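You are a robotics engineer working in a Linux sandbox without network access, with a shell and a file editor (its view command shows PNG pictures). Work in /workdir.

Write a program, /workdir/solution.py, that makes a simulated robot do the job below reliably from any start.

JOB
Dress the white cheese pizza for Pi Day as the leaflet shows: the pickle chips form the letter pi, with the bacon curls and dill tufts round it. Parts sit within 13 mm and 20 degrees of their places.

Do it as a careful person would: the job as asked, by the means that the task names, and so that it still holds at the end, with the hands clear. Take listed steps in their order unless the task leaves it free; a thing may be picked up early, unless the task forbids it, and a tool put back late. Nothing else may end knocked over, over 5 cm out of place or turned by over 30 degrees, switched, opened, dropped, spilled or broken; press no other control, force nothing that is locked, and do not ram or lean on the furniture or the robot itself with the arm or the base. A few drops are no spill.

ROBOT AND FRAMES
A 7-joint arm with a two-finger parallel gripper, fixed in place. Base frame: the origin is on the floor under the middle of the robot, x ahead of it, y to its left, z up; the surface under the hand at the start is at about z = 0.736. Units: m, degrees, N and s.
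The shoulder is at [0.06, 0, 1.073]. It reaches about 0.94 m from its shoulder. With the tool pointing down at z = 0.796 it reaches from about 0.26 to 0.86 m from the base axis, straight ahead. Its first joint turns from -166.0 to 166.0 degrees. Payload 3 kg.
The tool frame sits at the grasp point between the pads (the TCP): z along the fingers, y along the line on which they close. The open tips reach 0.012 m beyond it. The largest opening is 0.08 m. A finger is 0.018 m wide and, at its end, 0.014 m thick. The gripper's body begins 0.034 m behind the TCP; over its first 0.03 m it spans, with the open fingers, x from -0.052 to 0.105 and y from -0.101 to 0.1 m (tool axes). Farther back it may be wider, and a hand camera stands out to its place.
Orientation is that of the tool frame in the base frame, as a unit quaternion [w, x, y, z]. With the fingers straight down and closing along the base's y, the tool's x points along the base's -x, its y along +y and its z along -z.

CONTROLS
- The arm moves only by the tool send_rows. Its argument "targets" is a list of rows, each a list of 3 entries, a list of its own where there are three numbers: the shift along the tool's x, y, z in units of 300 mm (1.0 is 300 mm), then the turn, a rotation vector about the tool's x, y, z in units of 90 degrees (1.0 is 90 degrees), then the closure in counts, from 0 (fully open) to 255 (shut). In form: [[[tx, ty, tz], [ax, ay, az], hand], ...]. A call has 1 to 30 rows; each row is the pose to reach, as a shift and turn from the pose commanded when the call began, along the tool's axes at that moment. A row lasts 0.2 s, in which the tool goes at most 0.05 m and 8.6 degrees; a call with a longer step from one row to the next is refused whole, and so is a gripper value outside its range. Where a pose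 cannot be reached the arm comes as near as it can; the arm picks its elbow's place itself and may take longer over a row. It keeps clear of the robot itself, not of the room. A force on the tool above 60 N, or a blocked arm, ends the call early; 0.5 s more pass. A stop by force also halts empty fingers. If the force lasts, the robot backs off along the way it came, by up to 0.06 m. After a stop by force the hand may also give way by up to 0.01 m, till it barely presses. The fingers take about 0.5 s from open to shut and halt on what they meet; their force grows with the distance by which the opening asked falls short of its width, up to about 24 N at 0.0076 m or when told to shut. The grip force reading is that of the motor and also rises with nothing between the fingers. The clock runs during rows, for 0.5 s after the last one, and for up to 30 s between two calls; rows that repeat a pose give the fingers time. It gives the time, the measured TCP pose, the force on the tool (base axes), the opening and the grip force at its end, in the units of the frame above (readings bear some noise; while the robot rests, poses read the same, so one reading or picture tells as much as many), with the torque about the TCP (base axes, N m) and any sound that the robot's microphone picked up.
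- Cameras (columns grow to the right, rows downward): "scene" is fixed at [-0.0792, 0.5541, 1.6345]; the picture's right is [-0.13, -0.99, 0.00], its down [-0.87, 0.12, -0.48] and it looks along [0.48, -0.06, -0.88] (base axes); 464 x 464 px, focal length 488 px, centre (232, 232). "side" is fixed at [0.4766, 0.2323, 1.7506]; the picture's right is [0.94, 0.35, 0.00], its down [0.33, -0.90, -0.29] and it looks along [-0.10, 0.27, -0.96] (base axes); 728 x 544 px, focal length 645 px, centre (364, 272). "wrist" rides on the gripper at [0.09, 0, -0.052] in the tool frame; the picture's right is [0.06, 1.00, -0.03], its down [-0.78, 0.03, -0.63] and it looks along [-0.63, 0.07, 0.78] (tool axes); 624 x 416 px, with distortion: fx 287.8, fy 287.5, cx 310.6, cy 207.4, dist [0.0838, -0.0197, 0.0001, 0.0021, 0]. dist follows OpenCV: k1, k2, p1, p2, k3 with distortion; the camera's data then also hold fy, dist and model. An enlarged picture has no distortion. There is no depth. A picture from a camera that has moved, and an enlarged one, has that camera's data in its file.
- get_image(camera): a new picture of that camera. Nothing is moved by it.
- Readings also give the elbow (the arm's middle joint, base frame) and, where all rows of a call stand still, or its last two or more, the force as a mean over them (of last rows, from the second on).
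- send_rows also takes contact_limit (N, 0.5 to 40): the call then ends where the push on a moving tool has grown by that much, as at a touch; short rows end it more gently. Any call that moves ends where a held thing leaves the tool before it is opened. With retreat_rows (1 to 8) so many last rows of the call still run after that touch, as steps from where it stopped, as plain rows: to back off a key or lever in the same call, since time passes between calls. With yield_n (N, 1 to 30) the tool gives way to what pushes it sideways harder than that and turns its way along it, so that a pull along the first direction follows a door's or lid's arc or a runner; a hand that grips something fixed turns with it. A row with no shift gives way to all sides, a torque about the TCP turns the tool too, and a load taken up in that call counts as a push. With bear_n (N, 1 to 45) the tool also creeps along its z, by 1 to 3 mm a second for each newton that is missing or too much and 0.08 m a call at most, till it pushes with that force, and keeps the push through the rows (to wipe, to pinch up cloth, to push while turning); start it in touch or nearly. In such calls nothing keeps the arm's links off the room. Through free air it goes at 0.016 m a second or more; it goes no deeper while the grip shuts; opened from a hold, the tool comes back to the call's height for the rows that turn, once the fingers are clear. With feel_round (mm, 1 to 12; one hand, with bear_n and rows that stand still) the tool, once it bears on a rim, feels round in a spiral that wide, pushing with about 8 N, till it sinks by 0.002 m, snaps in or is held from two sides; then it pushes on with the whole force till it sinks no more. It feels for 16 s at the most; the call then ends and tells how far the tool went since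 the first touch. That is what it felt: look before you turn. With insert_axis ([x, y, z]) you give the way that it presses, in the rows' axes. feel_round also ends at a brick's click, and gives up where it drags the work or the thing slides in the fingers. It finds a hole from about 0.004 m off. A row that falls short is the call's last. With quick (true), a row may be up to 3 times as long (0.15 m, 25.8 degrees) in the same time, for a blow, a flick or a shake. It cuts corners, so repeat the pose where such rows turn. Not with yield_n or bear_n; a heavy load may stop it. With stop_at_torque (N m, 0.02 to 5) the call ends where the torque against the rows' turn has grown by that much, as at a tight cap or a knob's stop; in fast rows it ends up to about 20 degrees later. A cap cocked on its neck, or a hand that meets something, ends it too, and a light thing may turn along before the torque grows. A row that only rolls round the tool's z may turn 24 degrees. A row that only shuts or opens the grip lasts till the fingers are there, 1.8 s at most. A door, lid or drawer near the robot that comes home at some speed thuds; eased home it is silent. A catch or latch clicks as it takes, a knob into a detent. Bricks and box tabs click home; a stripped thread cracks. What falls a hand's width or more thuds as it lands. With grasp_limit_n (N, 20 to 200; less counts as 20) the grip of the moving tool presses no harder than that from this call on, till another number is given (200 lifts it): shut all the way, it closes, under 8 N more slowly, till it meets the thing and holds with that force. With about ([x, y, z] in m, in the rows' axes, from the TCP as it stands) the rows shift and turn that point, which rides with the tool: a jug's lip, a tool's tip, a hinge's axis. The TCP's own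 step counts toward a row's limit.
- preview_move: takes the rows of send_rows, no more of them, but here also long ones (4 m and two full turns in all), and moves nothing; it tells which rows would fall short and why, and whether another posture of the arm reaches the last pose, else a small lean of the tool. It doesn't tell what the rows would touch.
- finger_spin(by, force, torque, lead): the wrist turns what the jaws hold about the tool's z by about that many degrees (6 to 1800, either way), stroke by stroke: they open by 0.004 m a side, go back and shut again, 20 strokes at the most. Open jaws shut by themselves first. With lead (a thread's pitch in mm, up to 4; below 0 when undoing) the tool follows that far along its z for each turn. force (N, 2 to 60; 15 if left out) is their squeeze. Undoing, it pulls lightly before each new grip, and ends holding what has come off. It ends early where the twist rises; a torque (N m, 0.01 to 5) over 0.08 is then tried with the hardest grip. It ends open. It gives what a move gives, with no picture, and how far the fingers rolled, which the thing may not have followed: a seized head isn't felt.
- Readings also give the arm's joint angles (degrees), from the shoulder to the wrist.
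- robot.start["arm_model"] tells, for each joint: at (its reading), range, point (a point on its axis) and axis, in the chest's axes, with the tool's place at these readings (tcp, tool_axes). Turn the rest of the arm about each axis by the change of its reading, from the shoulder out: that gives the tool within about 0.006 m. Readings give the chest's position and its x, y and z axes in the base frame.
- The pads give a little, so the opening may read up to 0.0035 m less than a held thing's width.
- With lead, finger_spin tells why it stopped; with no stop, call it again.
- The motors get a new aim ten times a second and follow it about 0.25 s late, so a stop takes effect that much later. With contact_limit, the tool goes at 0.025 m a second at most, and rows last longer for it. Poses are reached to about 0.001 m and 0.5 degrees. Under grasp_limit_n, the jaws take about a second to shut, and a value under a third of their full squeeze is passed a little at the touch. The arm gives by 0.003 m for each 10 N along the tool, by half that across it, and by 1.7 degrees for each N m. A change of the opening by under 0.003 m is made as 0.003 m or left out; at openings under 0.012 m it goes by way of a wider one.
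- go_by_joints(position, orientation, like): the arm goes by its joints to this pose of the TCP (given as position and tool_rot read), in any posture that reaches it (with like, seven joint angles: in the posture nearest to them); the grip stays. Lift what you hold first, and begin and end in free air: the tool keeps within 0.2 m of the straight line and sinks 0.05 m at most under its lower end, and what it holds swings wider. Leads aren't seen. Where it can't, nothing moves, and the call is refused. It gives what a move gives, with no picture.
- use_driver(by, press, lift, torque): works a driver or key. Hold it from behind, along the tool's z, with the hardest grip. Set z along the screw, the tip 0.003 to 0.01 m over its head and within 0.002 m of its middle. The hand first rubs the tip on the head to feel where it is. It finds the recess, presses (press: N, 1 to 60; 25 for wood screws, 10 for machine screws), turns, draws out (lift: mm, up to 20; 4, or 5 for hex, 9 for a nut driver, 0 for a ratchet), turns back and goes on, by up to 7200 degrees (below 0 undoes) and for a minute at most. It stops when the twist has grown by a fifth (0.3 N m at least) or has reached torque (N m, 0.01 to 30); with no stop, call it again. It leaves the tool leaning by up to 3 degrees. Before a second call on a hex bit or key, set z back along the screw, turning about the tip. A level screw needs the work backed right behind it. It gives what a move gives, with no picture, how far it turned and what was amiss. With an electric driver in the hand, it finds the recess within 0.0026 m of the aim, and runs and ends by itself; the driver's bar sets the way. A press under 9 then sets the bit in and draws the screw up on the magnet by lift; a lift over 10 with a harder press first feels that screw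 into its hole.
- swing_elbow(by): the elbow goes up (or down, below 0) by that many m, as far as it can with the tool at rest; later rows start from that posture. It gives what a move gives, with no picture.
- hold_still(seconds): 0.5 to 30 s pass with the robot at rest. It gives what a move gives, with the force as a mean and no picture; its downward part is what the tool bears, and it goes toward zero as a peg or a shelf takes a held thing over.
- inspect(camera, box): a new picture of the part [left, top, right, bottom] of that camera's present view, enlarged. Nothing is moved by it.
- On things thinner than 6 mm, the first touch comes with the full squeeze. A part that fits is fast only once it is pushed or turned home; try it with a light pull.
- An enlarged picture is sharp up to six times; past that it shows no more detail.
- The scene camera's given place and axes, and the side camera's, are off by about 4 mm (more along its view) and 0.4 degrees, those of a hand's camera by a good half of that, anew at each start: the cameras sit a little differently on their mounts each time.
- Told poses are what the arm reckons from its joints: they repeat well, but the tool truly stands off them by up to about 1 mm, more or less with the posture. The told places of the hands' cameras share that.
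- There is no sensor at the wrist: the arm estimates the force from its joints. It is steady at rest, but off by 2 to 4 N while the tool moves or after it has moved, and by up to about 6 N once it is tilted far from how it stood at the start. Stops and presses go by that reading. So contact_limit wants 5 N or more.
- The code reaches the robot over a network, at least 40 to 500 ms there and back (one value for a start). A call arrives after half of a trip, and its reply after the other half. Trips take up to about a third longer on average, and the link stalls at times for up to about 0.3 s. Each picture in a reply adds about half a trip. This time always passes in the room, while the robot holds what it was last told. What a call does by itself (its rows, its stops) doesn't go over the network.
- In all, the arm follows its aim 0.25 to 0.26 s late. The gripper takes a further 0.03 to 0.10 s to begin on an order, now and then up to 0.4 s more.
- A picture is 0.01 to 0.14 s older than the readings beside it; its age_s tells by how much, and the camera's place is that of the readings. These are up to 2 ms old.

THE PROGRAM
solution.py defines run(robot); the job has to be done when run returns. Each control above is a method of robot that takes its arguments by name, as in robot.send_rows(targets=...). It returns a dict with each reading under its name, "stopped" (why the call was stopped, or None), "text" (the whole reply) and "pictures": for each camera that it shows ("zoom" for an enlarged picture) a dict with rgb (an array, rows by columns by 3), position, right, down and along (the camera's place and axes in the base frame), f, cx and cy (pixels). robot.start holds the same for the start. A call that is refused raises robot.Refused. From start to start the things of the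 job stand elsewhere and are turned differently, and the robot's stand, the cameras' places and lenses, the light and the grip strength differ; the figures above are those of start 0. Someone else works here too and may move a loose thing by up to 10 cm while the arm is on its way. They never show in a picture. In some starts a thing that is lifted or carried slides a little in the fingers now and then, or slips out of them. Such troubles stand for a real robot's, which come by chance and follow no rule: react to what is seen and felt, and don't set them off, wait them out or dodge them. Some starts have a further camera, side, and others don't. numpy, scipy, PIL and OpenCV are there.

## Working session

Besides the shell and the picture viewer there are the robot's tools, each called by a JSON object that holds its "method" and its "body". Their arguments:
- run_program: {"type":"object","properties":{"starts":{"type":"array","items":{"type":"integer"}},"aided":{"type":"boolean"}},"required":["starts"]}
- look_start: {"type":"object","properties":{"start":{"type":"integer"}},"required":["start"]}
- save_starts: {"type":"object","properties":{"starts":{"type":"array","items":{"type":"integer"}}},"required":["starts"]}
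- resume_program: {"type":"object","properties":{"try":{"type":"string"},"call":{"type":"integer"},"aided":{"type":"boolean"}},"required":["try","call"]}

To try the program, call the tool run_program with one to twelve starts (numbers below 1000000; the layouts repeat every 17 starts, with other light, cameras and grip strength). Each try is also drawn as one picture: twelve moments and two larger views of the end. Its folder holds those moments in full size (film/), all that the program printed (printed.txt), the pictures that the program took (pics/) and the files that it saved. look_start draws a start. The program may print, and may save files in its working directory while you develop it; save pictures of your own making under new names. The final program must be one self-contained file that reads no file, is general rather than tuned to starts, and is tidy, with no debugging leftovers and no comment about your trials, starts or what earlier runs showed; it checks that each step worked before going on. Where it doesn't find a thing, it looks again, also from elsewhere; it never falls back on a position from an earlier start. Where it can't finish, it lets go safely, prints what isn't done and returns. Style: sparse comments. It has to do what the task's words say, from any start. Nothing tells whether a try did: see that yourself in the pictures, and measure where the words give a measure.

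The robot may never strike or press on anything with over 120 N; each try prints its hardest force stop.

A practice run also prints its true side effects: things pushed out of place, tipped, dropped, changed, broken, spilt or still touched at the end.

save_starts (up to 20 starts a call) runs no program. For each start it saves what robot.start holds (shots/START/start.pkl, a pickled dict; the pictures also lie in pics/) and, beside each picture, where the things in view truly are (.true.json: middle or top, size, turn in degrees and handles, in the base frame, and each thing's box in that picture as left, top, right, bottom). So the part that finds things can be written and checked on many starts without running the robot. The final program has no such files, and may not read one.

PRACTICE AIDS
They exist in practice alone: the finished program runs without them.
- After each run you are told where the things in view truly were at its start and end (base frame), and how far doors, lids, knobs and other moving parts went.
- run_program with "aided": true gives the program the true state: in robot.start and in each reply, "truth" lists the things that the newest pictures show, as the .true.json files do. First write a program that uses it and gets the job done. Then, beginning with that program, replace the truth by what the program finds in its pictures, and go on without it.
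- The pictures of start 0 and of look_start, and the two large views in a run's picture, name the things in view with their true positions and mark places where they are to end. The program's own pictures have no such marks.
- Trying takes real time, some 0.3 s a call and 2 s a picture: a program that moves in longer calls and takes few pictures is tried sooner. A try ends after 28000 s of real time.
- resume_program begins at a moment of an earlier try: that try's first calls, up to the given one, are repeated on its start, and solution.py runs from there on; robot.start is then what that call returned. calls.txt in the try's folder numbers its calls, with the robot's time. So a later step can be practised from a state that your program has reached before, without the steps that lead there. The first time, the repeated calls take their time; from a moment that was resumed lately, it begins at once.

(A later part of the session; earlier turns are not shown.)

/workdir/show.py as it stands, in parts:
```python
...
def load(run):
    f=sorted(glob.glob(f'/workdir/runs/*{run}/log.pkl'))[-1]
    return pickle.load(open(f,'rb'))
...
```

```bash
cd /workdir && cat src/g_job.py
```

```text
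PLACE_TOLERANCE, TURN_TOLERANCE = .013, 20
BOARD_THICKNESS = .009
CRUST_HEIGHT = .019
FLAT_CHEESE, CRUST_TOP, PLATE_RIM = .72, .835, 1.07
INK_LINE = .0042
TIP_GAP = {CHIP: .003, CURL: .004, TUFT: .0055}
WIDTH_PER_RADIUS = {CHIP: 1.87, CURL: 1.92, TUFT: 1.75}
# Curls are brittle, and the jaws jerk where the opening asked is only just under a part's width.
GRIP_PER_RADIUS = {CHIP: 1.82, CURL: 1.68, TUFT: 1.6}
GRIP_LIMIT = {CHIP: UNLIMITED, CURL: GENTLE, TUFT: UNLIMITED}
TUFT_FLANKS = ((44.5, 3.5, 0), (135, 3, 8))
SPREAD = {CHIP: 1.045, CURL: 1, TUFT: 1}
SIDES = np.arange(-90, 205, 4)
TILTS = (0, -7, 7, -13, 13, -18, 18, -23, -28, -33, -38)
CARRYING_STEP = .03
MOST_MOVES = 7


def tip_height(part, tilt):
    """Where the fingers' lowest corner is when they grip a part."""
    return part.z + max(TIP_GAP[part.kind] - 2 * FINGER_HALF_WIDTH * spin(abs(tilt)).imag, .0007)


def grasp_pose(part, yaw, tilt):
    """The more the fingers lean, the nearer to their low corner they take the part."""
    lean = spin(abs(tilt))
    edge = np.clip(TIP_GAP[part.kind] / (2 * lean.imag + 1e-9), .0045, FINGER_HALF_WIDTH)
    offset = lean * complex(FINGER_HALF_WIDTH, FINGER_REACH) - edge * lean.real
    return pose(part.xy + np.sign(tilt) * offset.real * spin(yaw), tip_height(part, tilt) + offset.imag, yaw, tilt)


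def finger_span(part):
    """From a gripped part's middle to the back of a finger."""
    return part.radius * WIDTH_PER_RADIUS[part.kind] / 2 + FINGER_THICKNESS


def finger_room(part, yaw, tilt, others):
    """The gap between other parts and the fingers that grip this one."""
    room = .02
    lowest = tip_height(part, tilt)
    for other in others:
        overlap = other.z + other.height + .0005 - lowest
        if overlap > 0 and abs(other.xy - part.xy) < .06:
            local = (other.xy - part.xy) * spin(-yaw)
            along = abs(local.real) - FINGER_HALF_WIDTH - overlap * abs(np.radians(tilt))
            room = min(room, np.hypot(max(along, 0), max(abs(local.imag) - finger_span(part), 0)) - other.radius)
    return room


def grip_width(part, yaw):
    """A chip needs a firmer grip where it is taken askew to its ridges."""
    askew = part.kind == CHIP and (part.turn is None or abs(wrap(yaw - part.turn, 90)) > 12)
    return part.radius * (1.62 if askew else GRIP_PER_RADIUS[part.kind])


def flank_cost(part, yaw):
    """Chips hang level when taken along or across their ridges; tufts roll out of the grip on all but a few flanks."""
    if part.kind == CURL or part.turn is None:
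        return 0
    if part.kind == CHIP:
        askew = abs(wrap(yaw - part.turn, 90))
        return min((askew / 7) ** 2, 3 + ((45 - askew) / 7) ** 2) + .3 * spin(yaw - part.turn).real ** 2
    misses = [(wrap(yaw - part.turn - turn, 180) / leeway, cost) for turn, leeway, cost in TUFT_FLANKS]
    return min([miss ** 2 + cost for miss, cost in misses if abs(miss) < 3], default=40)


@dataclass
class Way:
    """How to bring a part to a goal, letting go of it a drop above that."""
    cost: float = np.inf
    goal: Part = None
    pick_yaw: float = 0.
    place_yaw: float = 0.
    tilt: float = 0.
    drop: float = 0.


class Job:
    def __init__(self, robot):
        self.robot = robot
        self.arm = Arm(robot)
        self.board_z = TABLE + BOARD_THICKNESS
        self.pizza = self.plan = self.cheese = self.held = None
        self.misplacement = 0
        self.steps, self.parts, self.boards, self.foreign, self.failures = [], [], [], [], []
        self.looks = {}
        self.squeeze = dict.fromkeys(KINDS, 0)

    # Getting to know the table

    def stand_back(self, xy, back, above, side=0, z=None):
        """Looks at a spot from a slant, so that the hand's shadow falls short of it."""
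        target = point(xy, self.board_z if z is None else z)
        yaw = bearing(xy) + side
        goal = self.arm.facing(target, target + point(-back * spin(yaw), above), yaw)
        self.arm.go(goal)
        if abs(self.arm.reply['joint angles'][2]) > 30 and not side:
            self.arm.swing(goal)

    def find_pizza(self):
        z = self.board_z + .02
        xy, score = find_pizza(View(self.robot.start['pictures']['scene']), z)
        self.arm.rise(TABLE + .25)
        for side in (bearing(xy) if score > .3 else 0, 45, 90, -45, -90):
            self.arm.swing(pose(level(SHOULDER) + .4 * spin(side), TABLE + .48, side, 9))
            xy, score = find_pizza(self.arm.look(), z)
            if score < .43:
                xy, score = find_pizza(View(self.robot.get_image(camera='scene')['pictures']['scene']), z)
            if score >= .43:
                return Pizza(xy, z)
        raise Trouble('the pizza was not found')

    def read_leaflet(self):
        problem = Trouble('the leaflet was not found')
        for side, back in ((0, .4), (-20, .42), (20, .42), (0, .52)):
            behind = self.pizza.xy + .25 * spin(bearing(self.pizza.xy))
            self.stand_back(behind, back, .6 * back, side, self.pizza.z + .085)
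            view = self.arm.look()
            page = find_page(view, self.pizza.xy, self.board_z - BOARD_THICKNESS)
            if page is None:
                continue
            self.arm.page = page
            try:
                self.plan = Plan(self.arm.look(page.at(page.share(*PLAN_PANEL) + polar(page.size.real / 5.5))), page)
                return view
            except Trouble as trouble:
                problem = trouble
        raise problem

    def measure_pizza(self):
        """Finds the pizza's place and turn from above; what lies on it moves along."""
        old = self.pizza
        for side in (90, 135, -80):
            target, out = point(self.pizza.xy, old.z), bearing(self.pizza.xy)
            eye = point(level(SHOULDER) + min(abs(level(target - SHOULDER)) - .03, .66) * spin(out), old.z + .52)
            self.arm.go(self.arm.facing(target, eye, out + side))
            xy, score = find_pizza(self.arm.look(), old.z)
            self.pizza = replace(old, xy=xy if abs(xy - old.xy) < .15 else old.xy)
            view = self.arm.look_round(self.pizza.xy, old.z, .19)
            new, lead = fit_pizza(view, self.pizza, self.plan.outline)
            if lead > 1.35:
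                new.xy += self.misplacement
                self.pizza = new
                for part in self.parts:
                    if abs(old.within(part.xy)) < 1:
                        part.xy = new.at(old.within(part.xy))
                        part.turn = None if part.turn is None else part.turn + new.turn - old.turn
                return view
        raise Trouble("the pizza's outline did not match the leaflet's")

    def measure_cheese(self):
        """Finds the cheese's height from close by, and how far the view from high up misplaces it."""
        for side in (90, 135, 45):
            views, yaw = [], bearing(self.pizza.xy) + side
            for aside in (-.055, .055):
                self.arm.go(pose(self.pizza.xy + complex(.045, aside) * spin(yaw), self.pizza.z + .09, yaw))
                views.append(self.arm.look_round(self.pizza.xy, self.pizza.z, .075))
            z, fit = cheese_height(*views, self.pizza)
            if fit > .4:
                self.pizza.z = z
                top = self.measure_pizza()
                self.misplacement = np.mean([cheese_shift(top, view, self.pizza) for view in views])
                self.pizza.xy += self.misplacement
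                return
        raise Trouble('the height of the cheese could not be measured')

    def radius(self, kind):
        return self.pizza.radius * (np.mean([p.radius for p in self.plan.places if p.kind == kind]) - INK_LINE)

    def count(self, kind):
        return sum(place.kind == kind for place in self.plan.places)

    def on_board(self, xy):
        return any(board.depth(xy) > 0 for board in self.boards)

    def on_pizza(self, xy):
        return abs(self.pizza.within(xy)) < 1

    def surface(self, xy):
        if self.on_pizza(xy):
            return self.pizza.z
        return self.board_z - (0 if self.on_board(xy) else BOARD_THICKNESS)

    def guesses(self, view, centre, kind):
        """Where parts of a kind may lie, each with how far off that may be."""
        model = Part(kind, centre, self.board_z, self.radius(kind))
        spots, fits = likeness(view, model, .24, .0012)
        for peak in peaks(fits, 8, .3)[:60]:
            part = replace(model, xy=spots[peak])
            part.z = self.surface(part.xy - view.slant(part.middle) * .01)
            part.xy -= view.slant(part.middle) * (part.z - model.z)
            yield part, .003
        for part in self.parts:
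            if part.kind == kind and self.on_pizza(part.xy):
                yield replace(model, xy=part.xy, z=part.z), .007

    def sight(self, view, centre, kind):
        """All that looks like a part of this kind in a view, as (part, fit, colours)."""
        white = np.mean([board.white for board in self.boards], 0)
        for guess, reach in self.guesses(view, centre, kind):
            part, fit = locate(view, guess, reach)
            colours = complexion(view, part)
            if fit > LIKELY and np.isfinite(colours).all() and kind_by_colour(colours, white) == kind:
                yield part, fit, colours

    def survey(self):
        """Finds the boards and every part; parts that still lie as they did keep what is known of them."""
        self.arm.hand = 0
        known, found, out = self.parts, [], spin(bearing(self.pizza.xy))
        for side, nearer, back in ((0, 0, .36), (25, 0, .36), (-25, 0, .26), (0, .25, .11)):
            aim = self.pizza.xy - nearer * out
            self.stand_back(aim, back, .5, side, self.pizza.z)
            centres = aim + np.array([0, -.03 + .34j, -.03 - .34j]) * out
            views = [self.arm.look_round(centre, self.board_z, .23) for centre in centres]
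            if not side and not nearer:
                self.boards = []
                self.cheese = views[0], replace(self.pizza)
            boards = [item for view, centre in zip(views, centres) for item in find_boards(view, centre, self.board_z)]
            for _, board in sorted(boards, key=lambda item: -item[0] * abs(item[1].size) ** .1):
                if not self.on_board(board.xy) and not nearer:
                    self.boards.append(board)
            for kind in KINDS if self.boards else ():
                seen = [item for view, centre in zip(views, centres) for item in self.sight(view, centre, kind)]
                self.choose(kind, seen, found)
            if len(found) == len(self.plan.places):
                break
        self.parts = [next((p for p in known if p.kind == new.kind and abs(p.xy - new.xy) < .006), new) for new in found]

    def choose(self, kind, seen, found):
        """Adds the sightings that are this job's parts to found; look-alikes are noted and left alone."""
        served = [colours for part, fit, colours in seen if fit > SURE and self.on_board(part.xy)]
        if kind not in self.looks:
            if not served:
                return
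            self.looks[kind] = np.median(served, 0)

        def doubt(sighting):
            part, fit, colours = sighting
            difference = colours - self.looks[kind]
            unlike = abs(difference - .7 * difference.mean()).mean()
            if self.on_board(part.xy) or abs(self.pizza.within(part.xy)) < FLAT_CHEESE:
                return unlike - fit
            return 2 * unlike - fit + .1 + any(abs(part.xy - xy) < .012 for xy in self.foreign)

        for sighting in sorted(seen, key=doubt):
            part = sighting[0]
            if any(abs(part.xy - other.xy) < 1.3 * part.radius for other in found):
                continue
            if sum(other.kind == kind for other in found) == self.count(kind):
                if part.z < self.board_z:
                    self.foreign.append(part.xy)
            elif doubt(sighting) < -.2:
                found.append(part)

    def calibrate(self):
        """Learns how the camera sits, from chips seen at four turns of the hand, and the boards' height by touch."""
        for _ in range(3):
            self.survey()
            chips = [part for part in self.parts if part.kind == CHIP and self.on_board(part.xy)]
            if len(chips) < 3:
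                continue
            middle = np.mean([chip.xy for chip in chips])
            self.stand_back(middle, .27, .3)
            views = [self.arm.look_round(middle, self.board_z, .16)]
            stand = level(SHOULDER) + min(abs(middle - level(SHOULDER)) - .02, .74) * spin(bearing(middle))
            for side in (-90, 0, 170, 90):
                self.arm.go(pose(stand, self.board_z + .11, bearing(stand) + side))
                views.append(self.arm.look_round(stand, self.board_z, .11))
            if fit_mount(views, chips, .021, .01) and fit_mount(views, chips, .004, .01):
                for board in self.boards:
                    board.xy += np.mean([chip.xy for chip in chips]) - middle
                spot = next(self.free_spots(None, .021), None)
                if spot is None:
                    raise Trouble('there is no free spot on the boards')
                self.board_z = self.arm.touch(spot, chips[0].z)
                for chip in chips:
                    chip.z = self.board_z
                if fit_mount(views, chips, .012, 1e-5) and fit_mount(views, chips, .004, 1e-5):
                    for chip in chips:
                        chip.turn = self.turn_of(chip, views)
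                    self.parts = chips
                    return
            self.arm.mount[:] = 0
            self.parts = []
        raise Trouble('the pickle chips were not found on a board')

    def prepare(self):
        self.pizza = self.find_pizza()
        leaflet = self.read_leaflet()
        order = read_order(leaflet, self.arm.page)
        self.measure_pizza()
        self.calibrate()
        self.arm.page = find_page(leaflet, self.pizza.xy, self.board_z - BOARD_THICKNESS) or self.arm.page
        self.pizza.z = self.board_z + .02
        self.measure_cheese()
        self.survey()
        self.steps = self.sequence(order)

    def sequence(self, order):
        """The places by the leaflet's steps; within a step, the one that the fingers get at best comes last."""
        left, steps = {drawn: self.place(drawn, SPREAD[drawn.kind]) for drawn in self.plan.places}, []

        def cost(drawn):
            place, others = left[drawn], [left[other] for other in left if other is not drawn]
            return min(flank_cost(place, yaw) + self.grasp_cost(place, yaw, 0, others) for yaw in bearing(place.xy) + SIDES)

        for kind in reversed(order):
            for _ in range(self.count(kind)):
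                steps.insert(0, min((drawn for drawn in left if drawn.kind == kind), key=cost))
                del left[steps[0]]
        return steps

    # Looking at single parts

    def turn_of(self, part, views):
        z = part.z + part.height * (.5 if part.kind == TUFT else .9)
< truncated lines 319-353 >
...abs(spots - part.xy - viewer.slant(part.middle) * part.height / 2) > part.radius + .008
        known = freckles(before, pizza.at(around), pizza.z) * (abs(around) < FLAT_CHEESE)
        fit = cv2.matchTemplate(known, freckles(view, spots, pizza.z), cv2.TM_CCORR_NORMED, mask=bare.astype(np.float32))
        return np.nan_to_num(fit, posinf=0).max() > .3

    # Planning

    def place(self, drawn, spread=1):
        return Part(drawn.kind, self.pizza.at(drawn.xy * spread), self.pizza.z, self.radius(drawn.kind), self.pizza.turn)

    def occupant(self, drawn):
        """The part that sits well on a place, if any; one that is hard to set right gets more leeway."""
        place = self.place(drawn)
        for part in self.parts:
            leeway = np.interp(part.moves, (2, MOST_MOVES), (.72, 1))
            if (part.kind == place.kind and abs(part.xy - place.xy) < leeway * PLACE_TOLERANCE and part.turn is not None
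                    and abs(wrap(part.turn - place.turn, SYMMETRY[part.kind])) < leeway * TURN_TOLERANCE
                    and self.gap(part.xy, part) > part.radius - .003):
                return part
        return None

    def others(self, part):
        return [other for other in self.parts if other is not part]

    def gap(self, xy, but):
        return np.min([abs(xy - other.xy) - other.radius for other in self.others(but)] + [1 + 0 * abs(xy)], 0)

    def free_spots(self, part, needed):
        """Clear spots on the boards within easy reach, the best first."""
        for board in sorted(self.boards, key=lambda b: abs(b.xy - level(self.arm.pose))):
            spots = board.xy + grid(.2, .002)
            room = np.minimum(self.gap(spots, part), board.depth(spots) + .003)
            distance = abs(spots - level(SHOULDER))
            merit = np.where((room > needed) & (abs(distance - .62) < .15), np.minimum(room, .036) - .01 * distance, 0)
            yield from (spots[peak] for peak in peaks(merit, 15, 0)[:3])

    def grasp_cost(self, part, yaw, tilt, others):
        """How awkward it is to have the fingers round a part like this; infinite where they cannot be."""
        side = yaw - bearing(part.xy)
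        room = self.room_for_fingers(part, yaw, tilt, others) if SIDES[0] - 2 < side < SIDES[-1] + 2 else -1
        if room < 0:
            return np.inf
        at = grasp_pose(part, yaw, tilt)
        headroom, strain = self.headroom(at, others), max(-self.arm.room(at), 0)
        if headroom < 0 or strain > .007:
            return np.inf
        failures = sum(abs(xy - part.xy) < .01 and abs(other - yaw) < 6 for xy, other in self.failures)
        wrist = ((side - 45) / 200) ** 2 + max(side - 195, 0) / 8
        return max(1 - room / .009, 0) ** 2 * 12 + max(1 - headroom / .008, 0) + 1000 * strain + wrist + 2 * failures

    def headroom(self, at, others):
        """The gap under the gripper's body."""
        body = hand_points(at)
        ground = np.where(abs(self.pizza.within(level(body))) < PLATE_RIM, self.pizza.z + CRUST_HEIGHT, self.board_z + .004)
        tops = [other.z + other.height + .001 for other in others if abs(other.xy - level(body[body[:, 2].argmin()])) < .09]
        return (body[:, 2] - np.maximum(ground, max(tops, default=0))).min()

    def room_for_fingers(self, part, yaw, tilt, others):
        room = finger_room(part, yaw, tilt, others)
        corner = complex(FINGER_HALF_WIDTH, finger_span(part))
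        corners = part.xy + spin(yaw) * np.array([corner, -corner, corner.conjugate(), -corner.conjugate()])
        reach = abs(self.pizza.within(corners))
        if not self.on_pizza(part.xy):
            if self.on_board(part.xy):
                return min(room, (reach.min() - 1) * self.pizza.radius)
            return min(room, (reach.min() - PLATE_RIM) * self.pizza.radius, *(-board.depth(corners).max() for board in self.boards))
        crust = np.interp(tip_height(part, tilt) - self.pizza.z, (0, CRUST_HEIGHT), (FLAT_CHEESE, CRUST_TOP), right=2)
        return min(room, (crust - reach.max()) * self.pizza.radius + .002)

    def best_way(self, part, goals, instead=None):
        """The cheapest way to any (goal, drop, cost); a goal without a turn leaves the wrist as it is."""
        best, first, others = Way(), goals[0][0], self.others(instead or part)
        period = SYMMETRY[part.kind]
        turn = wrap(bearing(first.xy) - bearing(part.xy) if first.turn is None else first.turn - part.turn, period)
        for tilt, yaw in product(TILTS, bearing(part.xy) + SIDES):
            pick_cost = flank_cost(part, yaw) + abs(tilt) * (.6 if self.on_pizza(first.xy) else .2)
            if pick_cost < best.cost:
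                pick_cost += self.grasp_cost(part, yaw, tilt, others)
            for (goal, drop, extra), change in product(goals, (turn, turn - period, turn + period)):
                cost = pick_cost + extra + abs(change) / 200
                if cost < best.cost:
                    cost += self.grasp_cost(replace(goal, z=goal.z + drop), yaw + change, tilt, others)
                    if cost < best.cost:
                        best = Way(cost, goal, yaw, yaw + change, tilt, drop)
        return best

    def goals(self, drawn, part):
        """The place, eased away from neighbours, and what else will do where the fingers have no room."""
        place = self.place(drawn, SPREAD[drawn.kind])
        for _, other in product(range(3), self.parts):
            away = place.xy - other.xy
            if other is not part:
                place.xy += np.sign(away) * np.clip((place.radius + other.radius + .003 - abs(away)) / 2, 0, .001)
        spots = [xy for xy in place.xy + .004 * spin(DEGREES[::45])
                 if self.gap(xy, part) > place.radius + .003 and abs(xy - self.pizza.at(drawn.xy)) < .0055]
        if self.gap(place.xy, part) > place.radius - .002:
            spots.insert(0, place.xy)
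        over_chips = self.radius(CHIP) * HEIGHT_PER_RADIUS[CHIP] + .002 - TIP_GAP[part.kind]
        return [(replace(place, xy=xy), drop, 400 * abs(xy - place.xy) + 600 * drop)
                for drop in (0, over_chips) for xy in spots]

    # Handling

    def hover_pose(self, at):
        return backed(at, self.pizza.z + CRUST_HEIGHT + (.044 if self.on_pizza(level(at)) else .031) - at[2])

    def lift(self):
        self.arm.rise(self.hover_pose(self.arm.pose)[2])

    def look_down(self, part):
        return self.arm.look_round(part.xy, part.z, .07)

    def lower(self, at):
        """Sinks to a pose, the last bit by feel; tells how far above it something was in the way."""
        self.arm.go(backed(at, .012), step=.012)
        self.arm.feel(at, .003)
        return self.arm.pose[2] - at[2]

    def pick(self, part, yaw, tilt):
        """Takes a part up; False if it is not where it was or stays lying."""
        room = self.room_for_fingers(part, yaw, tilt, self.others(part))
        self.arm.hand = closure(2 * part.radius + np.clip(2 * room - .004, .004, .008))
        self.arm.grip_limit = GRIP_LIMIT[part.kind]
        self.arm.go(self.hover_pose(grasp_pose(part, yaw, tilt)))
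        seen, fit = locate(self.look_down(part), part, .012)
        if fit < FAINT or abs(seen.xy - part.xy) > .006:
            part.turn = None
            return False
        part.xy = seen.xy
        at = grasp_pose(part, yaw, tilt)
        if self.lower(at) < .003:
            self.held = part, at
            self.arm.set_hand(grip_width(part, yaw) - self.squeeze[part.kind])
        self.lift()
        nearby = np.clip(self.gap(part.xy, part), .012, .03)
        if self.held and locate(self.look_down(part), part, nearby)[1] > max(.75 * fit, LIKELY):
            self.held = None
            self.squeeze[part.kind] = min(self.squeeze[part.kind] + .0007, .0014)
        if not self.held:
            part.turn = None
        return bool(self.held)

    def release(self):
        part, _ = self.held
        self.arm.set_hand(2 * part.radius + .004)
        self.held = None
        self.lift()

    def put_back(self):
        part, at = self.held
        part.turn = None
        self.lift()
        self.arm.go(self.hover_pose(at), step=CARRYING_STEP)
        self.lower(backed(at, .0015))
        self.release()

    def carry(self, part, way):
        """Moves a part; False if anything was not as expected."""
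        part.moves += 1
        if not self.pick(part, way.pick_yaw, way.tilt):
            return False
        goal = way.goal
        at = grasp_pose(replace(goal, z=goal.z + max(way.drop, .0015)), way.place_yaw, way.tilt)
        self.arm.go(self.hover_pose(at), step=CARRYING_STEP)
        if self.on_pizza(goal.xy) and not self.pizza_stayed(self.look_down(goal), goal.xy) or self.lower(at) > .005:
            self.put_back()
            return False
        self.release()
        seen, fit = locate(self.look_down(goal), goal, .012)
        kept = fit > LIKELY and abs(seen.xy - goal.xy) < .005 and part.turn is not None and part.kind != TUFT
        part.xy, part.z = seen.xy if fit > FAINT else goal.xy, goal.z
        part.turn = part.turn + way.place_yaw - way.pick_yaw if kept else None
        return kept or self.examine(part)

    def settle(self, tuft):
        """Taps a tuft on its top, as it may have come to lean on its needles."""
        top = replace(tuft, z=tuft.z + tuft.height + .0008 - TIP_GAP[TUFT], radius=.0025)
        cost, yaw = min((self.grasp_cost(top, yaw, 0, self.others(tuft)), yaw) for yaw in bearing(tuft.xy) + SIDES)
        if cost < np.inf:
            at = grasp_pose(top, yaw, 0)
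            self.arm.hand = closure(2 * top.radius)
            self.arm.go(self.hover_pose(at))
            self.lower(at)
            self.lift()

    def way_aside(self, part):
        """The way to a clear spot on a board, where a part can be taken from any side."""
        for spot in self.free_spots(part, part.radius + .008):
            way = self.best_way(part, [(replace(part, xy=spot, z=self.board_z, turn=None), 0, 0)])
            if way.goal:
                return way
        return Way()

    def way_on(self, part, drawn):
        """A part's next move toward a place, or out of the way if it lies on the pizza and cannot go there."""
        goals = self.goals(drawn, part) if part.kind == drawn.kind else []
        if not goals or part.turn is None:
            return self.way_aside(part) if goals or self.on_pizza(part.xy) else Way()
        direct = self.best_way(part, goals)
        if direct.cost < 8:
            return direct
        aside = self.way_aside(part)
        if aside.goal and direct.goal:
            staged = replace(aside.goal, turn=part.turn + aside.place_yaw - aside.pick_yaw)
            aside.cost += self.best_way(staged, goals, part).cost + 3 + part.moves
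        return aside if aside.cost < direct.cost else direct

    def advance(self, drawn):
        """One move toward filling a place, strays on the pizza first; False if the table needs a fresh look."""
        seated = [self.occupant(step) for step in self.steps]
        loose = [part for part in self.parts if part not in seated and part.moves < MOST_MOVES]
        strays = sorted((p for p in loose if self.on_pizza(p.xy)), key=lambda p: abs(p.xy - self.pizza.at(drawn.xy)))
        supply = sorted((p for p in loose if p.kind == drawn.kind and p not in strays),
                        key=lambda p: (p.moves > 1, abs(p.xy - level(SHOULDER))))
        for part in strays + supply:
            if part.turn is None:
                there = self.examine(part)
                if there and part.turn is None and part.kind == TUFT:
                    self.settle(part)
                    there = self.examine(part)
                if not there or part.turn is not None:
                    return there
            way = self.way_on(part, drawn)
            if way.goal:
                self.failures += [(part.xy, way.pick_yaw), (way.goal.xy, way.place_yaw)]
                carried = self.carry(part, way)
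                if carried:
                    del self.failures[-2:]
                return carried
            part.moves += 2 * (part in strays)
        return False

    def review(self):
        """Takes a fresh look at the table and measures all that lies on the pizza."""
        self.arm.hand = 0
        self.measure_pizza()
        self.survey()
        placed = [part for part in self.parts if self.on_pizza(part.xy)]
        views = []
        for side in (-50, 0, 50) if placed else ():
            self.stand_back(self.pizza.xy, .24, .3, side, self.pizza.z)
            views.append(self.arm.look_round(self.pizza.xy, self.pizza.z, .8 * self.pizza.radius))
        for part in placed:
            spots = [seen.xy for seen, fit in (locate(view, part, .006) for view in views) if fit > FAINT]
            part.xy = np.mean(spots or part.xy)
            turn = self.turn_of(part, views) if part.kind == CHIP else None
            part.turn = part.turn if turn is None else turn
        for part in placed:
            if part.turn is None or part.kind != CHIP:
                self.examine(part)

    def missing(self):
        return [drawn for drawn in self.steps if self.occupant(drawn) is None]

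    def fill(self, drawn):
        for _ in range(3):
            try:
                while not self.occupant(drawn) and self.advance(drawn):
                    pass
            except Trouble:
                self.let_go()
            if self.occupant(drawn):
                return
            self.review()

    def dress(self):
        """Takes the leaflet's steps in turn, and checks each together with those before it."""
        order = list(dict.fromkeys(drawn.kind for drawn in self.steps))
        for count in range(1, len(order) + 1):
            due = [drawn for drawn in self.steps if drawn.kind in order[:count]]
            for _ in range(3):
                for drawn in due:
                    self.fill(drawn)
                self.review()
                if all(map(self.occupant, due)):
                    break
            else:
                raise Trouble('some parts could not be put right')

    def let_go(self):
        with suppress(Trouble, self.robot.Refused):
            self.arm.rise(self.board_z + .07)
            if self.held:
                self.put_back()
        with suppress(Trouble, self.robot.Refused):
            if self.held:
                self.release()
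            self.arm.rise(self.board_z + .09)
            if self.pizza:
                self.stand_back(self.pizza.xy, .24, .3)


def run(robot):
    job = Job(robot)
    try:
        job.prepare()
        job.dress()
        job.let_go()
        print('The pizza is dressed.')
    except (Trouble, robot.Refused) as trouble:
        job.let_go()
        kinds = [drawn.kind for drawn in job.missing()]
        left = ', '.join(f'{kinds.count(kind)} x {kind}' for kind in KINDS if kind in kinds)
        print(f'Stopped, as {trouble}. Not done: {left or ("the last check" if job.steps else "all toppings")}.')
```

```bash
cd /workdir && sed -n 315,358p src/g_job.py; cat t49.py; cat build.py; cat src/z_debug.py; cat ev.py
```

```text
    # Looking at single parts

    def turn_of(self, part, views):
        z = part.z + part.height * (.5 if part.kind == TUFT else .9)
        found = [(view, *locate(view, part, .004)) for view in views]
        tops = [lambda spots, view=view, xy=seen.xy: view.sample(point(xy + part.radius * spots, z))
                for view, seen, fit in found if fit > FAINT]
        return self.plan.turn(part.kind, tops) if tops else None

    def examine(self, part):
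        """Measures a part from above; False if it is not there."""
        self.arm.hand = 0
        views = []
        if part.kind == CHIP:
            for side in (0, 45):
                self.stand_back(part.xy, .24, .27, side)
                views.append(self.arm.look_round(part.xy, part.z, .04))
        poses = [self.arm.facing(part.middle, part.middle + .17 * UP, bearing(part.xy) + side, off_axis)
                 for side, off_axis in ((45, 14), (90, 14), (135, 14), (175, 14), (165, 32))]
        poses.sort(key=lambda at: (-min(self.arm.room(at), .015), abs(at[3] - self.arm.pose[3])))
        for at in poses[:1] + [at for at in poses[1:] if self.arm.room(at) > 0]:
            self.arm.go(at)
            views.append(self.arm.look_round(part.xy, part.z, .036))
            seen, fit = locate(views[-1], part, .012)
            if fit < LIKELY:
                return False
            part.xy = seen.xy
            part.turn = self.turn_of(part, views)
            if part.turn is not None:
                break
        return True

    def pizza_stayed(self, view, xy):
        """Whether the cheese round a spot still lies as it did."""
        before, pizza = self.cheese
        around, spots = self.pizza.within(xy + grid(.0672, .0008)), xy + grid(.064, .0008)
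        bare = abs(self.pizza.within(spots)) < FLAT_CHEESE
        for part, viewer in product(self.parts, (before, view)):
            bare &= abs(spots - part.xy - viewer.slant(part.middle) * part.height / 2) > part.radius + .008
        known = freckles(before, pizza.at(around), pizza.z) * (abs(around) < FLAT_CHEESE)
        fit = cv2.matchTemplate(known, freckles(view, spots, pizza.z), cv2.TM_CCORR_NORMED, mask=bare.astype(np.float32))
        return np.nan_to_num(fit, posinf=0).max() > .3

    # Planning
import sys,glob,time,numpy as np,pickle
import sol,sol_old
from sol import *
from show import load,view
from multiprocessing import Pool
def one(f):
    r=f.split('/')[1]; L,e=load(r); out=[]; n=0
    for i,l in enumerate(L):
        p=l['loc'].get('part')
        if l['where']!='examine' or p['kind']!=CURL or not l['truth']: continue
        n+=1
        if n>45: break
        part=Part(CURL,p['xy'],p['z'],p['radius']); v=view(l,e['mount']); s,fit=locate(v,part,.012)
        T=[t for t in l['truth'] if 'curl' in t['name'] and abs(complex(*t['centre'][:2])-s.xy)<.008]
        if fit<LIKELY or not T: continue
        top=lambda q: v.sample(point(s.xy+part.radius*q,part.z+.9*part.height)); row=[]
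        for m in (sol_old,sol):
            u=m.coil_evidence(top); w=m.coil_evidence(lambda q: top(q.conj())); row+=[wrap(u.argmax()-T[0]['yaw']),u.max(),w.max()]
        out.append((r,i,*row))
    return out
if __name__=='__main__':
    F=sorted(sum((glob.glob(f'runs/{a}*/log.pkl') for a in sys.argv[1:]),[]))
    R=sum(Pool(3).map(one,F),[]); pickle.dump(R,open('coil.pkl','wb'))
    A=np.array([r[2:] for r in R],float); dent=np.array([r[0] in ('056_start73','049_start67','033_start35','033_start40') for r in R])
    zero=np.degrees(np.angle(spin(A[~dent,0]).mean())); print(len(R),dent.sum(),zero)
    for name,k in (('old',0),('new',3)):
        err=abs(wrap(A[:,k]-zero)); ok=A[:,k+1]>np.maximum(.46,A[:,k+2]+.1)
        for nm,m in (('round',~dent),('dent',dent)):
            print(name,nm,'accepted',(ok&m).sum(),'of',m.sum(),'err pct',np.percentile(err[ok&m],[50,90,99,100]).round(),'>8:',(err[ok&m]>8).sum(),'unaccepted>8',(err[~ok&m]>8).sum(),'mirror max',A[m,k+2].max().round(2))
        print([(R[i][0][-2:],R[i][1],int(err[i]),round(float(A[i,k+1]),2)) for i in np.nonzero(ok&(err>8))[0]][:14])
import glob,sys
s=''.join(open(f).read() for f in sorted(glob.glob('/workdir/src/[a-y]_*.py')))
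open('/workdir/sol.py','w').write(s)
if len(sys.argv)>1:
    open('/workdir/solution.py','w').write(s+(open('/workdir/src/z_debug.py').read() if sys.argv[1]=='debug' else ''))


# ---- development wrapper ----
import pickle, sys, time, traceback
_run = run
_LOG = []
_F = open('trace.txt', 'w')
def _fmt(v):
    if isinstance(v, Part): return f"<{v.kind.split()[1]} {v.xy.real:.4f},{v.xy.imag:.4f} z{v.z:.4f} t{None if v.turn is None else round(float(v.turn))}>"
    if isinstance(v, Way): return f'{_fmt(v.goal)} c{v.cost:.1f} y{v.pick_yaw:.0f}>{v.place_yaw:.0f} tilt{v.tilt} drop{v.drop*1e3:.0f}'
    if isinstance(v, Pizza): return f"<pizza {v.xy.real:.4f},{v.xy.imag:.4f} z{v.z:.4f} R{v.radius:.4f} t{v.turn}>"
    if isinstance(v, View): return f"V{getattr(v, 'n', '')}"
    if isinstance(v, (tuple, list)): return '(' + ' '.join(map(_fmt, v[:5])) + ')'
    if isinstance(v, (float, complex, np.number, np.ndarray)): return np.array2string(np.round(v, 4), suppress_small=True)
    if isinstance(v, (Job, Arm)): return ''
    return str(v)[:40]
def _say(*a): print(*a, file=_F, flush=True)
def _trace(owner, name, enter=False):
    f = getattr(owner, name)
    def g(*a, **k):
        s = ' '.join(map(_fmt, a))
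        if enter: _say(f"> {name} {s} @{a[0].arm.reply['clock']:.0f}s")
        r = f(*a, **k)
        _say(f'  {name} {"" if enter else s} -> {_fmt(r)}' + (f' {_fmt(a[0].pizza)}' if name.startswith('measure') else '') + (f' parts {[sum(p.kind == q for p in a[0].parts) for q in KINDS]} unknown {sum(p.turn is None for p in a[0].parts)} boards {len(a[0].boards)} mount {_fmt(a[0].arm.mount)}' if name == 'survey' else ''))
        return r
    setattr(owner, name, g)
for _n in ('carry', 'examine', 'review', 'put_back', 'let_go', 'settle'): _trace(Job, _n, True)
for _n in ('find_pizza', 'measure_pizza', 'measure_cheese', 'survey', 'pick', 'lower', 'pizza_stayed', 'in_hand', 'is_free', 'spot_is_free'):
    if hasattr(Job, _n): _trace(Job, _n)
_trace(Arm, 'touch')
_look = Arm.look
def _look2(self, points=None):
    v = _look(self, points); v.n = len(_LOG)
    fr = sys._getframe(1)
    while fr.f_code.co_name.startswith('look'): fr = fr.f_back
    loc = {k: dict(vars(x)) for k, x in fr.f_locals.items() if isinstance(x, Part)}
    _LOG.append(dict(where=fr.f_code.co_name, rgb=v.rgb.astype(np.uint8), eye=v.eye, axes=v.axes, focal=v.focal, centre=v.centre, pose=self.pose, hand=self.hand, loc=loc, truth=self.robot.truth, held=bool(_JOB[0].held), width=self.reply['width'], force=self.reply['grip_force']))
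    return v
Arm.look = _look2
_locate = locate
def locate(view, part, reach):
    r = _locate(view, part, reach); w = sys._getframe(1).f_code.co_name
    if w not in ('sight', 'fit_mount', 'turn_of', '<genexpr>'): _say(f'    locate[{w}] V{view.n} fit {r[1]:.2f} off {(r[0].xy - part.xy) * 1e3:.1f}')
    return r
_te = Plan.turn_evidence
def _te2(self, kind, colours):
    r = _te(self, kind, colours)
    if kind == TUFT: _say(f'    fringe {r[0].max():.2f}@{r[0].argmax()}/{r[1].max():.2f}')
    return r
Plan.turn_evidence = _te2
_ne = needle_evidence
def needle_evidence(a, b):
    r = _ne(a, b); _say(f'    n{r.max():.2f}@{r.argmax()}'); return r
_JOB = []
_init = Job.__init__
def _init2(self, robot):
    _JOB.append(self); _init(self, robot)
Job.__init__ = _init2
class _Robot:
    def __init__(self, robot):
        self.r = robot; self.start = robot.start; self.Refused = robot.Refused; self.truth = None; self.n = 0
    def __getattr__(self, name):
        def call(**k):
            self.n += 1
            try: r = getattr(self.r, name)(**k)
            except self.Refused as e:
                _say('    REFUSED', name, e); raise
            if 'truth' in r and r.get('pictures'): self.truth = r['truth']
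            if name in ('send_rows', 'go_by_joints'):
                who = sys._getframe(2).f_code.co_name
                odd = [l for l in r['text'].split('\n') if l.split(':')[0] not in ('clock', 'position', 'tool_rot', 'contact_force', 'mean force', 'torque', 'width', 'grip_force', 'joint angles', 'elbow', 'chest position', 'chest axes', "joints allow a turn about the tool's z of")]
                if r['stopped'] or odd or who == 'set_hand' or name != 'send_rows' or np.linalg.norm(r['contact_force']) > 8:
                    _say(f"    #{self.n} {who} w{r['width']*1e3:.1f}/{80*(1-_JOB[0].arm.hand/255):.1f} f{r['grip_force']} F{np.round(r['contact_force'])} q{np.round(r['joint angles']).astype(int)}", 'ODD' * bool(odd), str(odd)[:150] * bool(odd))
            return r
        return call
def run(robot):
    t0 = time.time()
    try: _run(_Robot(robot))
    finally:
        j = _JOB[0]
        end = dict(mount=j.arm.mount, board_z=j.board_z, pizza=vars(j.pizza), parts=[vars(p) for p in j.parts], places=[vars(j.place(d)) for d in j.steps], boards=[vars(b) for b in j.boards])
        if 'truth' in robot.start: end['truth'] = robot.get_image(camera='scene')['truth']; end['truth0'] = robot.start['truth']
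        pickle.dump((_LOG, end), open('log.pkl', 'wb'))
        _say(f'real {time.time() - t0:.0f}s cpu {time.process_time():.0f}s')
# ev.py PATTERN : end state against the program's places
import sys,glob,re,numpy as np
from sol import *
from show import load
for f in sorted(glob.glob(f'runs/{sys.argv[1]}*/log.pkl')):
    r=f.split('/')[1]; L,e=load(r); t=open(f'runs/{r}/trace.txt').read(); s=f"{r} carries {t.count('> carry')} reviews {t.count('> review')} left {len(re.findall(r'#\d+ (?:go|feel).*left the tool',t))}"
    for kind in KINDS:
        pl=[p for p in e['places'] if p['kind']==kind]
        if kind!=TUFT and 'truth' in e:
            last={}
            T=[(complex(*x['centre'][:2]),x['yaw'],x.get('tilt',0)) for l in [e,L[-1]] for x in l['truth'] or [] if x['name']==kind]
        else: T=[(p['xy'],999 if p['turn'] is None else p['turn'],0) for p in e['parts'] if p['kind']==kind]
        if not T or not pl: continue
        m=[(p,min(T,key=lambda x:abs(x[0]-p['xy']))) for p in pl]
        s+=f" | {kind[-4:]} {max(abs(p['xy']-x[0]) for p,x in m)*1e3:.1f}mm {max(abs(wrap(p['turn']-x[1],SYMMETRY[kind])) for p,x in m):.0f}deg T{max(x[2] for p,x in m):.0f}"
    print(s,'|',open(f'runs/{r}/printed.txt').read().strip()[-70:])
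```

```bash
cd /workdir && cat src/b_leaf.py src/e_pizza.py; cat show.py; ls; ls -d */ | head -30
```

```text
@dataclass
class Page:
    """The leaflet's plane, from its lower left corner."""
    corner: np.ndarray
    right: np.ndarray
    up: np.ndarray
    size: complex

    def at(self, spots):
        return self.corner + np.multiply.outer(np.real(spots), self.right) + np.multiply.outer(np.imag(spots), self.up)

    def share(self, across, up):
        return complex(across * self.size.real, up * self.size.imag)

    def distance(self, points):
        offset = points - self.corner
        nearest = np.clip(offset @ self.right, 0, self.size.real) + 1j * np.clip(offset @ self.up, 0, self.size.imag)
        return np.linalg.norm(points - self.at(nearest), axis=-1)


def find_page(view, pizza, table):
    """The bright rectangle that stands on the table nearest to the pizza."""
    def page(v):
        along = np.exp(1j * v[2])
        return Page(np.array([v[0], v[1], table]), point(along), point(1j * along * np.sin(v[3]), np.cos(v[3])), v[4] + 1j * v[5])

    def corners(v):
        return view.project(page(v).at(np.array([0, v[4], v[4] + 1j * v[5], 1j * v[5]])))

    behind = pizza + (.2 + .2j) * spin(bearing(pizza))
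    guess = [behind.real, behind.imag, np.radians(bearing(pizza) - 90), .5, .4, .28]
    expected = corners(guess) - corners(guess).mean(0)
    blue = blur(view.rgb[..., 2], .8)
    found = []
    for threshold in np.percentile(blue, 98) * np.arange(.4, .99, .03):
        for contour in cv2.findContours(opened(blue > threshold, 1).astype(np.uint8), cv2.RETR_EXTERNAL, cv2.CHAIN_APPROX_NONE)[0]:
            quad = cv2.approxPolyDP(cv2.convexHull(contour), 6, True)[:, 0]
            area = cv2.contourArea(contour)
            if len(quad) != 4 or area < .03 * blue.size or abs(area / cv2.contourArea(quad) - 1) > .04:
                continue
            quad = quad[linear_sum_assignment(-expected @ (quad - quad.mean(0)).T)[1]]
            rim = contour[:, 0].astype(np.float32)
            sides = []
            for a, b in zip(level(quad), np.roll(level(quad), -1)):
                along = (level(rim) - a) / (b - a)
                near = rim[(abs(along.imag * abs(b - a)) < 6) & (abs(along.real - .5) < .52)]
                dx, dy, x, y = cv2.fitLine(near, cv2.DIST_L1, 0, .01, .01)[:, 0]
                sides.append(np.cross([x, y, 1.], [dx, dy, 0.]))
            meets = np.cross(np.roll(sides, 1, 0), sides)
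            fit = least_squares(lambda v: (corners(v) - meets[:, :2] / meets[:, 2:]).ravel(), guess)
            sheet = page(fit.x)
            if fit.cost < 8 and abs(fit.x[3]) < 1 and sheet.distance(point(pizza, table)) < .35:
                sharpness = abs(gradient(blue))[contour[:, 0, 1], contour[:, 0, 0]].mean()
                found.append((sharpness * area / (2 + fit.cost), sheet))
    return max(found, key=lambda item: item[0])[1] if found else None


@dataclass
class Pizza:
    """z is the height of the cheese."""
    xy: complex
    z: float
    radius: float = .14
    turn: float = 0.

    def at(self, spots):
        return self.xy + self.radius * spin(self.turn) * spots

    def within(self, xy):
        return (xy - self.xy) / (self.radius * spin(self.turn))


def find_pizza(view, z):
    """The middle of the best pale disc in a brown ring, and its score."""
    step = .005
    spots = grid(1, step)
    _, red, yellow = tones(view.sample(point(spots, z)))
    slope = np.nan_to_num(gradient(blur(red + yellow, 1)))
    slope /= abs(slope) + .02
    normals = spin(np.arange(48) * 7.5)
    votes = [np.maximum((slope / n).real - 1.5 * abs((slope / n).imag), 0) for n in normals]
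    score = np.max([sum(np.roll(v, (-round(r * n.imag), -round(r * n.real)), (0, 1)) for v, n in zip(votes, normals))
                    for r in np.arange(.093, .135, step) / step], 0) / len(normals)
    return spots.flat[score.argmax()], score.max()


def fit_pizza(view, pizza, outline):
    """Lays the leaflet's crust outline on a view from above; gives the pizza and its lead over other turns."""
    step, growth = .0007, .004
    spots = grid(.19, step)
    field = edges(view.sample(point(pizza.xy + spots, pizza.z)), 1, 4)
    field = np.dstack([field.real, field.imag]).astype(np.float32)
    radii = .115 * np.exp(growth * np.arange(96))
    rays = (polar(radii) - spots[0, 0]) / step
    curve = outline * spin(DEGREES)
    normals = np.angle((np.roll(curve, -1) - np.roll(curve, 1)) / (1j * curve))
    offsets = wrap(np.arange(96), 96) - np.log(outline)[:, None] / growth
    pattern = np.fft.fft2(np.maximum(1 - abs(offsets), 0) * np.exp(2j * normals)[:, None]).conj()
    # Only the crust's waves count, so that the plate's round rim does not.
    pattern *= 1 - np.exp(-(wrap(DEGREES)[:, None] / 4) ** 2)

    def scores(shift):
        seen = level(remap(field, rays + shift / step)) * spin(-2 * DEGREES)[:, None]
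        return np.fft.ifft2(np.fft.fft2(seen) * pattern).real[:, 12:-12]

    shift = 0
    for half, pitch in ((.012, .0012), (.0012, .0003)):
        shift = max((shift + grid(half, pitch)).flat, key=lambda s: scores(s).max())
    score = scores(shift)
    turn, size = np.unravel_index(score.argmax(), score.shape)
    lead = score.max() / score[abs(wrap(DEGREES - turn)) > 8].max()
    return Pizza(pizza.xy + shift, pizza.z, radii[size + 12], float(turn)), lead


def freckles(view, spots, z):
    """The browned specks of the cheese, free of light and shade."""
    _, red, yellow = tones(view.sample(point(spots, z)))
    step = abs(spots[0, 1] - spots[0, 0])
    detail = np.nan_to_num(smooth(red + yellow, .0008 / step) - smooth(red + yellow, .004 / step))
    return np.clip(detail, -.1, .1)


def cheese_height(first, second, pizza):
    """The height at which two views of the cheese agree, and how well."""
    spots = pizza.xy + grid(.04, .0007)
    heights = pizza.z + np.arange(-.01, .01, .0003)
    fits = [np.corrcoef(freckles(first, spots, z).flat, freckles(second, spots, z).flat)[0, 1] for z in heights]
    return heights[np.argmax(fits)], max(fits)


def cheese_shift(first, second, pizza):
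    """How far on the cheese lies in the second view; nothing where the views do not match."""
    fit = cv2.matchTemplate(freckles(second, pizza.xy + grid(.056, .0005), pizza.z),
                            freckles(first, pizza.xy + grid(.05, .0005), pizza.z), cv2.TM_CCORR_NORMED)
    return grid(.006, .0005).flat[fit.argmax()] * (fit.max() > .3)
import sys,pickle,glob,cv2,numpy as np
from util import sheet
def load(run):
    f=sorted(glob.glob(f'/workdir/runs/*{run}/log.pkl'))[-1]
    return pickle.load(open(f,'rb'))
def view(l,mount):
    import sol
    v=sol.View.__new__(sol.View); v.rgb=l['rgb'].astype(np.float32); v.eye=l['eye']; v.axes=l['axes']; v.focal=l['focal']; v.centre=l['centre']; v.mount=np.array(mount); return v
if __name__=='__main__':
    L,end=load(sys.argv[1]); idx=[int(a) for a in sys.argv[2].split(',')]
    W=int(sys.argv[3]) if len(sys.argv)>3 else 420
    ims=[]
    for i in idx:
        im=L[i]["rgb"]; im=(255*np.clip(im/np.percentile(im,99),0,1)**.6).astype(np.uint8) if len(sys.argv)>5 else im; s=W/max(im.shape[:2]); ims.append(cv2.resize(im,None,fx=s,fy=s,interpolation=cv2.INTER_AREA))
    sheet(ims,min(len(ims),int(sys.argv[4]) if len(sys.argv)>4 else 3),'/workdir/v/show.png',[f"{i} {L[i]['where']}" for i in idx])
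base_x.py
base_y.py
build.py
cheese.pkl
chips.pkl
coil.pkl
collect.py
crop.py
curls.pkl
dd.txt
ed.py
ev.py
g_chip.pkl
g_curl.pkl
g_tuft.pkl
grips.py
mounts.pkl
notes.py
pics
pizzas.pkl
plans.pkl
prof.npy
runs
shots
show.py
sol.py
sol_old.py
solution.py
src
src_017
src_033
start0
stay.pkl
t1.py
t10.py
t11.py
t12.py
t13.py
t14.py
t15.py
t16.py
t17.py
t18.py
t19.py
t2.py
t20.py
t21.py
t22.py
t23.py
t24.py
t25.py
t26.py
t27.py
t28.py
t29.py
t3.py
t30.py
t31.py
t32.py
t33.py
t34.py
t35.py
t36.py
t37.py
t38.py
t39.py
t4.py
t40.py
t41.py
t42.py
t43.py
t44.py
t45.py
t46.py
t47.py
t48.py
t49.py
t5.py
t6.py
t7.py
t8.py
t9.py
t_coarse.py
t_dill.py
t_outline.py
t_outline2.py
tops.pkl
tr.py
tufts.pkl
util.py
v
x1.py
x2.py
x3.py
x3a.py
x4.py
x5.py
x6.py
x7.py
x8.py
x_grip.py
x_grip2.py
x_head.py
x_ref.py
xb.py
xf.py
xs.py
pics/
runs/
shots/
src/
src_017/
src_033/
start0/
v/
```

```bash
cd /workdir && python - <<'E'
import pickle,numpy as np
from sol import *
R=pickle.load(open('coil.pkl','rb'))
print([ (r[0],r[1],np.round(r[2:],2).tolist()) for r in R if 'start60' in r[0]])
E
cat crop.py
```

```text
[('044_start60', 80, [108.0, 0.71, 0.39, 108.0, 0.71, 0.48]), ('044_start60', 85, [108.0, 0.59, 0.35, 108.0, 0.59, 0.4]), ('044_start60', 90, [108.0, 0.61, 0.37, 108.0, 0.61, 0.46]), ('044_start60', 103, [108.0, 0.74, 0.38, 108.0, 0.74, 0.46]), ('044_start60', 104, [112.0, 0.73, 0.38, 112.0, 0.73, 0.46]), ('044_start60', 105, [111.0, 0.74, 0.39, 111.0, 0.74, 0.48]), ('044_start60', 144, [109.0, 0.75, 0.38, 109.0, 0.75, 0.47]), ('044_start60', 145, [111.0, 0.73, 0.38, 111.0, 0.73, 0.46]), ('044_start60', 146, [112.0, 0.73, 0.38, 112.0, 0.73, 0.48]), ('044_start60', 160, [109.0, 0.74, 0.38, 109.0, 0.74, 0.47]), ('044_start60', 161, [111.0, 0.73, 0.37, 111.0, 0.73, 0.46]), ('044_start60', 162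, [111.0, 0.73, 0.38, 111.0, 0.73, 0.49]), ('044_start60', 176, [109.0, 0.74, 0.38, 109.0, 0.74, 0.46]), ('044_start60', 177, [134.0, 0.68, 0.36, 134.0, 0.68, 0.45]), ('044_start60', 178, [111.0, 0.73, 0.38, 111.0, 0.73, 0.48]), ('044_start60', 189, [109.0, 0.75, 0.38, 109.0, 0.75, 0.46]), ('044_start60', 190, [136.0, 0.69, 0.36, 136.0, 0.69, 0.44]), ('044_start60', 191, [111.0, 0.72, 0.38, 111.0, 0.72, 0.48]), ('044_start60', 214, [113.0, 0.73, 0.38, 113.0, 0.73, 0.47]), ('044_start60', 215, [108.0, 0.72, 0.37, 108.0, 0.72, 0.47]), ('044_start60', 216, [111.0, 0.74, 0.38, 111.0, 0.74, 0.48]), ('044_start60', 235, [109.0, 0.74, 0.38, 109.0, 0.74, 0.47]), ('044_start60', 236, [114.0, 0.72, 0.39, 114.0, 0.72, 0.48]), ('044_start60', 237, [112.0, 0.73, 0.38, 112.0, 0.73, 0.48]), ('044_start60', 251, [108.0, 0.75, 0.38, 108.0, 0.75, 0.46]), ('044_start60', 252, [114.0, 0.71, 0.38, 114.0, 0.71, 0.48]), ('044_start60', 253, [111.0, 0.74, 0.38, 111.0, 0.74, 0.48]), ('044_start60', 265, [114.0, 0.71, 0.38, 114.0, 0.71, 0.46]), ('044_start60', 266, [109.0, 0.65, 0.35, 109.0, 0.65, 0.42]), ('044_start60', 267, [111.0, 0.74, 0.39, 111.0, 0.74, 0.47]), ('044_start60', 285, [108.0, 0.75, 0.38, 108.0, 0.75, 0.47]), ('044_start60', 286, [112.0, 0.71, 0.38, 112.0, 0.71, 0.45]), ('044_start60', 287, [111.0, 0.74, 0.38, 111.0, 0.74, 0.48]), ('044_start60', 301, [108.0, 0.74, 0.38, 108.0, 0.74, 0.47]), ('044_start60', 302, [110.0, 0.73, 0.37, 110.0, 0.73, 0.46]), ('044_start60', 303, [111.0, 0.72, 0.39, 111.0, 0.72, 0.48]), ('044_start60', 320, [108.0, 0.74, 0.38, 108.0, 0.74, 0.47]), ('044_start60', 321, [110.0, 0.72, 0.38, 110.0, 0.72, 0.46]), ('044_start60', 322, [111.0, 0.73, 0.39, 111.0, 0.73, 0.48]), ('044_start60', 334, [109.0, 0.75, 0.38, 109.0, 0.75, 0.47]), ('044_start60', 335, [110.0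, 0.72, 0.37, 110.0, 0.72, 0.46]), ('044_start60', 336, [111.0, 0.73, 0.38, 111.0, 0.73, 0.48]), ('049_start60', 80, [108.0, 0.72, 0.4, 108.0, 0.72, 0.48]), ('049_start60', 85, [109.0, 0.58, 0.34, 109.0, 0.58, 0.41]), ('049_start60', 90, [108.0, 0.64, 0.37, 108.0, 0.64, 0.46]), ('049_start60', 103, [109.0, 0.75, 0.38, 109.0, 0.75, 0.47]), ('049_start60', 104, [111.0, 0.74, 0.38, 111.0, 0.74, 0.46]), ('049_start60', 105, [111.0, 0.74, 0.38, 111.0, 0.74, 0.48]), ('049_start60', 150, [109.0, 0.73, 0.38, 109.0, 0.73, 0.46]), ('049_start60', 151, [112.0, 0.72, 0.36, 112.0, 0.72, 0.45]), ('049_start60', 152, [111.0, 0.74, 0.38, 111.0, 0.74, 0.48])]
import sys,numpy as np,cv2
from show import load,view
from util import sheet
from sol import *
def norm(im): 
    im=np.nan_to_num(im); return 255*np.clip(im/np.percentile(im,97),0,1)**.65
def held(l,m,n=200):
    v=view(l,m); A=attitude(*l['pose'][3:]); c=v.project(l['pose'][:3]+A[:,2]*.008); s=v.focal*.026/.11
    g=grid(1,2/n); return norm(remap(blur(v.rgb,.6),complex(*c)+s*g))
def top(l,m,key='part',n=200,k=2.2):
    v=view(l,m); p=Part(**l['loc'][key]); p=locate(v,p,.008)[0]
    return norm(v.sample(point(p.xy+p.radius*k*grid(1,2/n).conj(),p.z+p.height*.8)))
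if __name__=='__main__':
    ims=[];lab=[]
    for a in sys.argv[1:]:
        if '_' in a: L,e=load(a); continue
        f=held if a[0]=='h' else top
        for i in map(int,a[1:].split(',')): ims.append(f(L[i],e['mount'])); lab.append(i)
    sheet(ims,min(6,len(ims)),'/workdir/v/show.png',lab)
```

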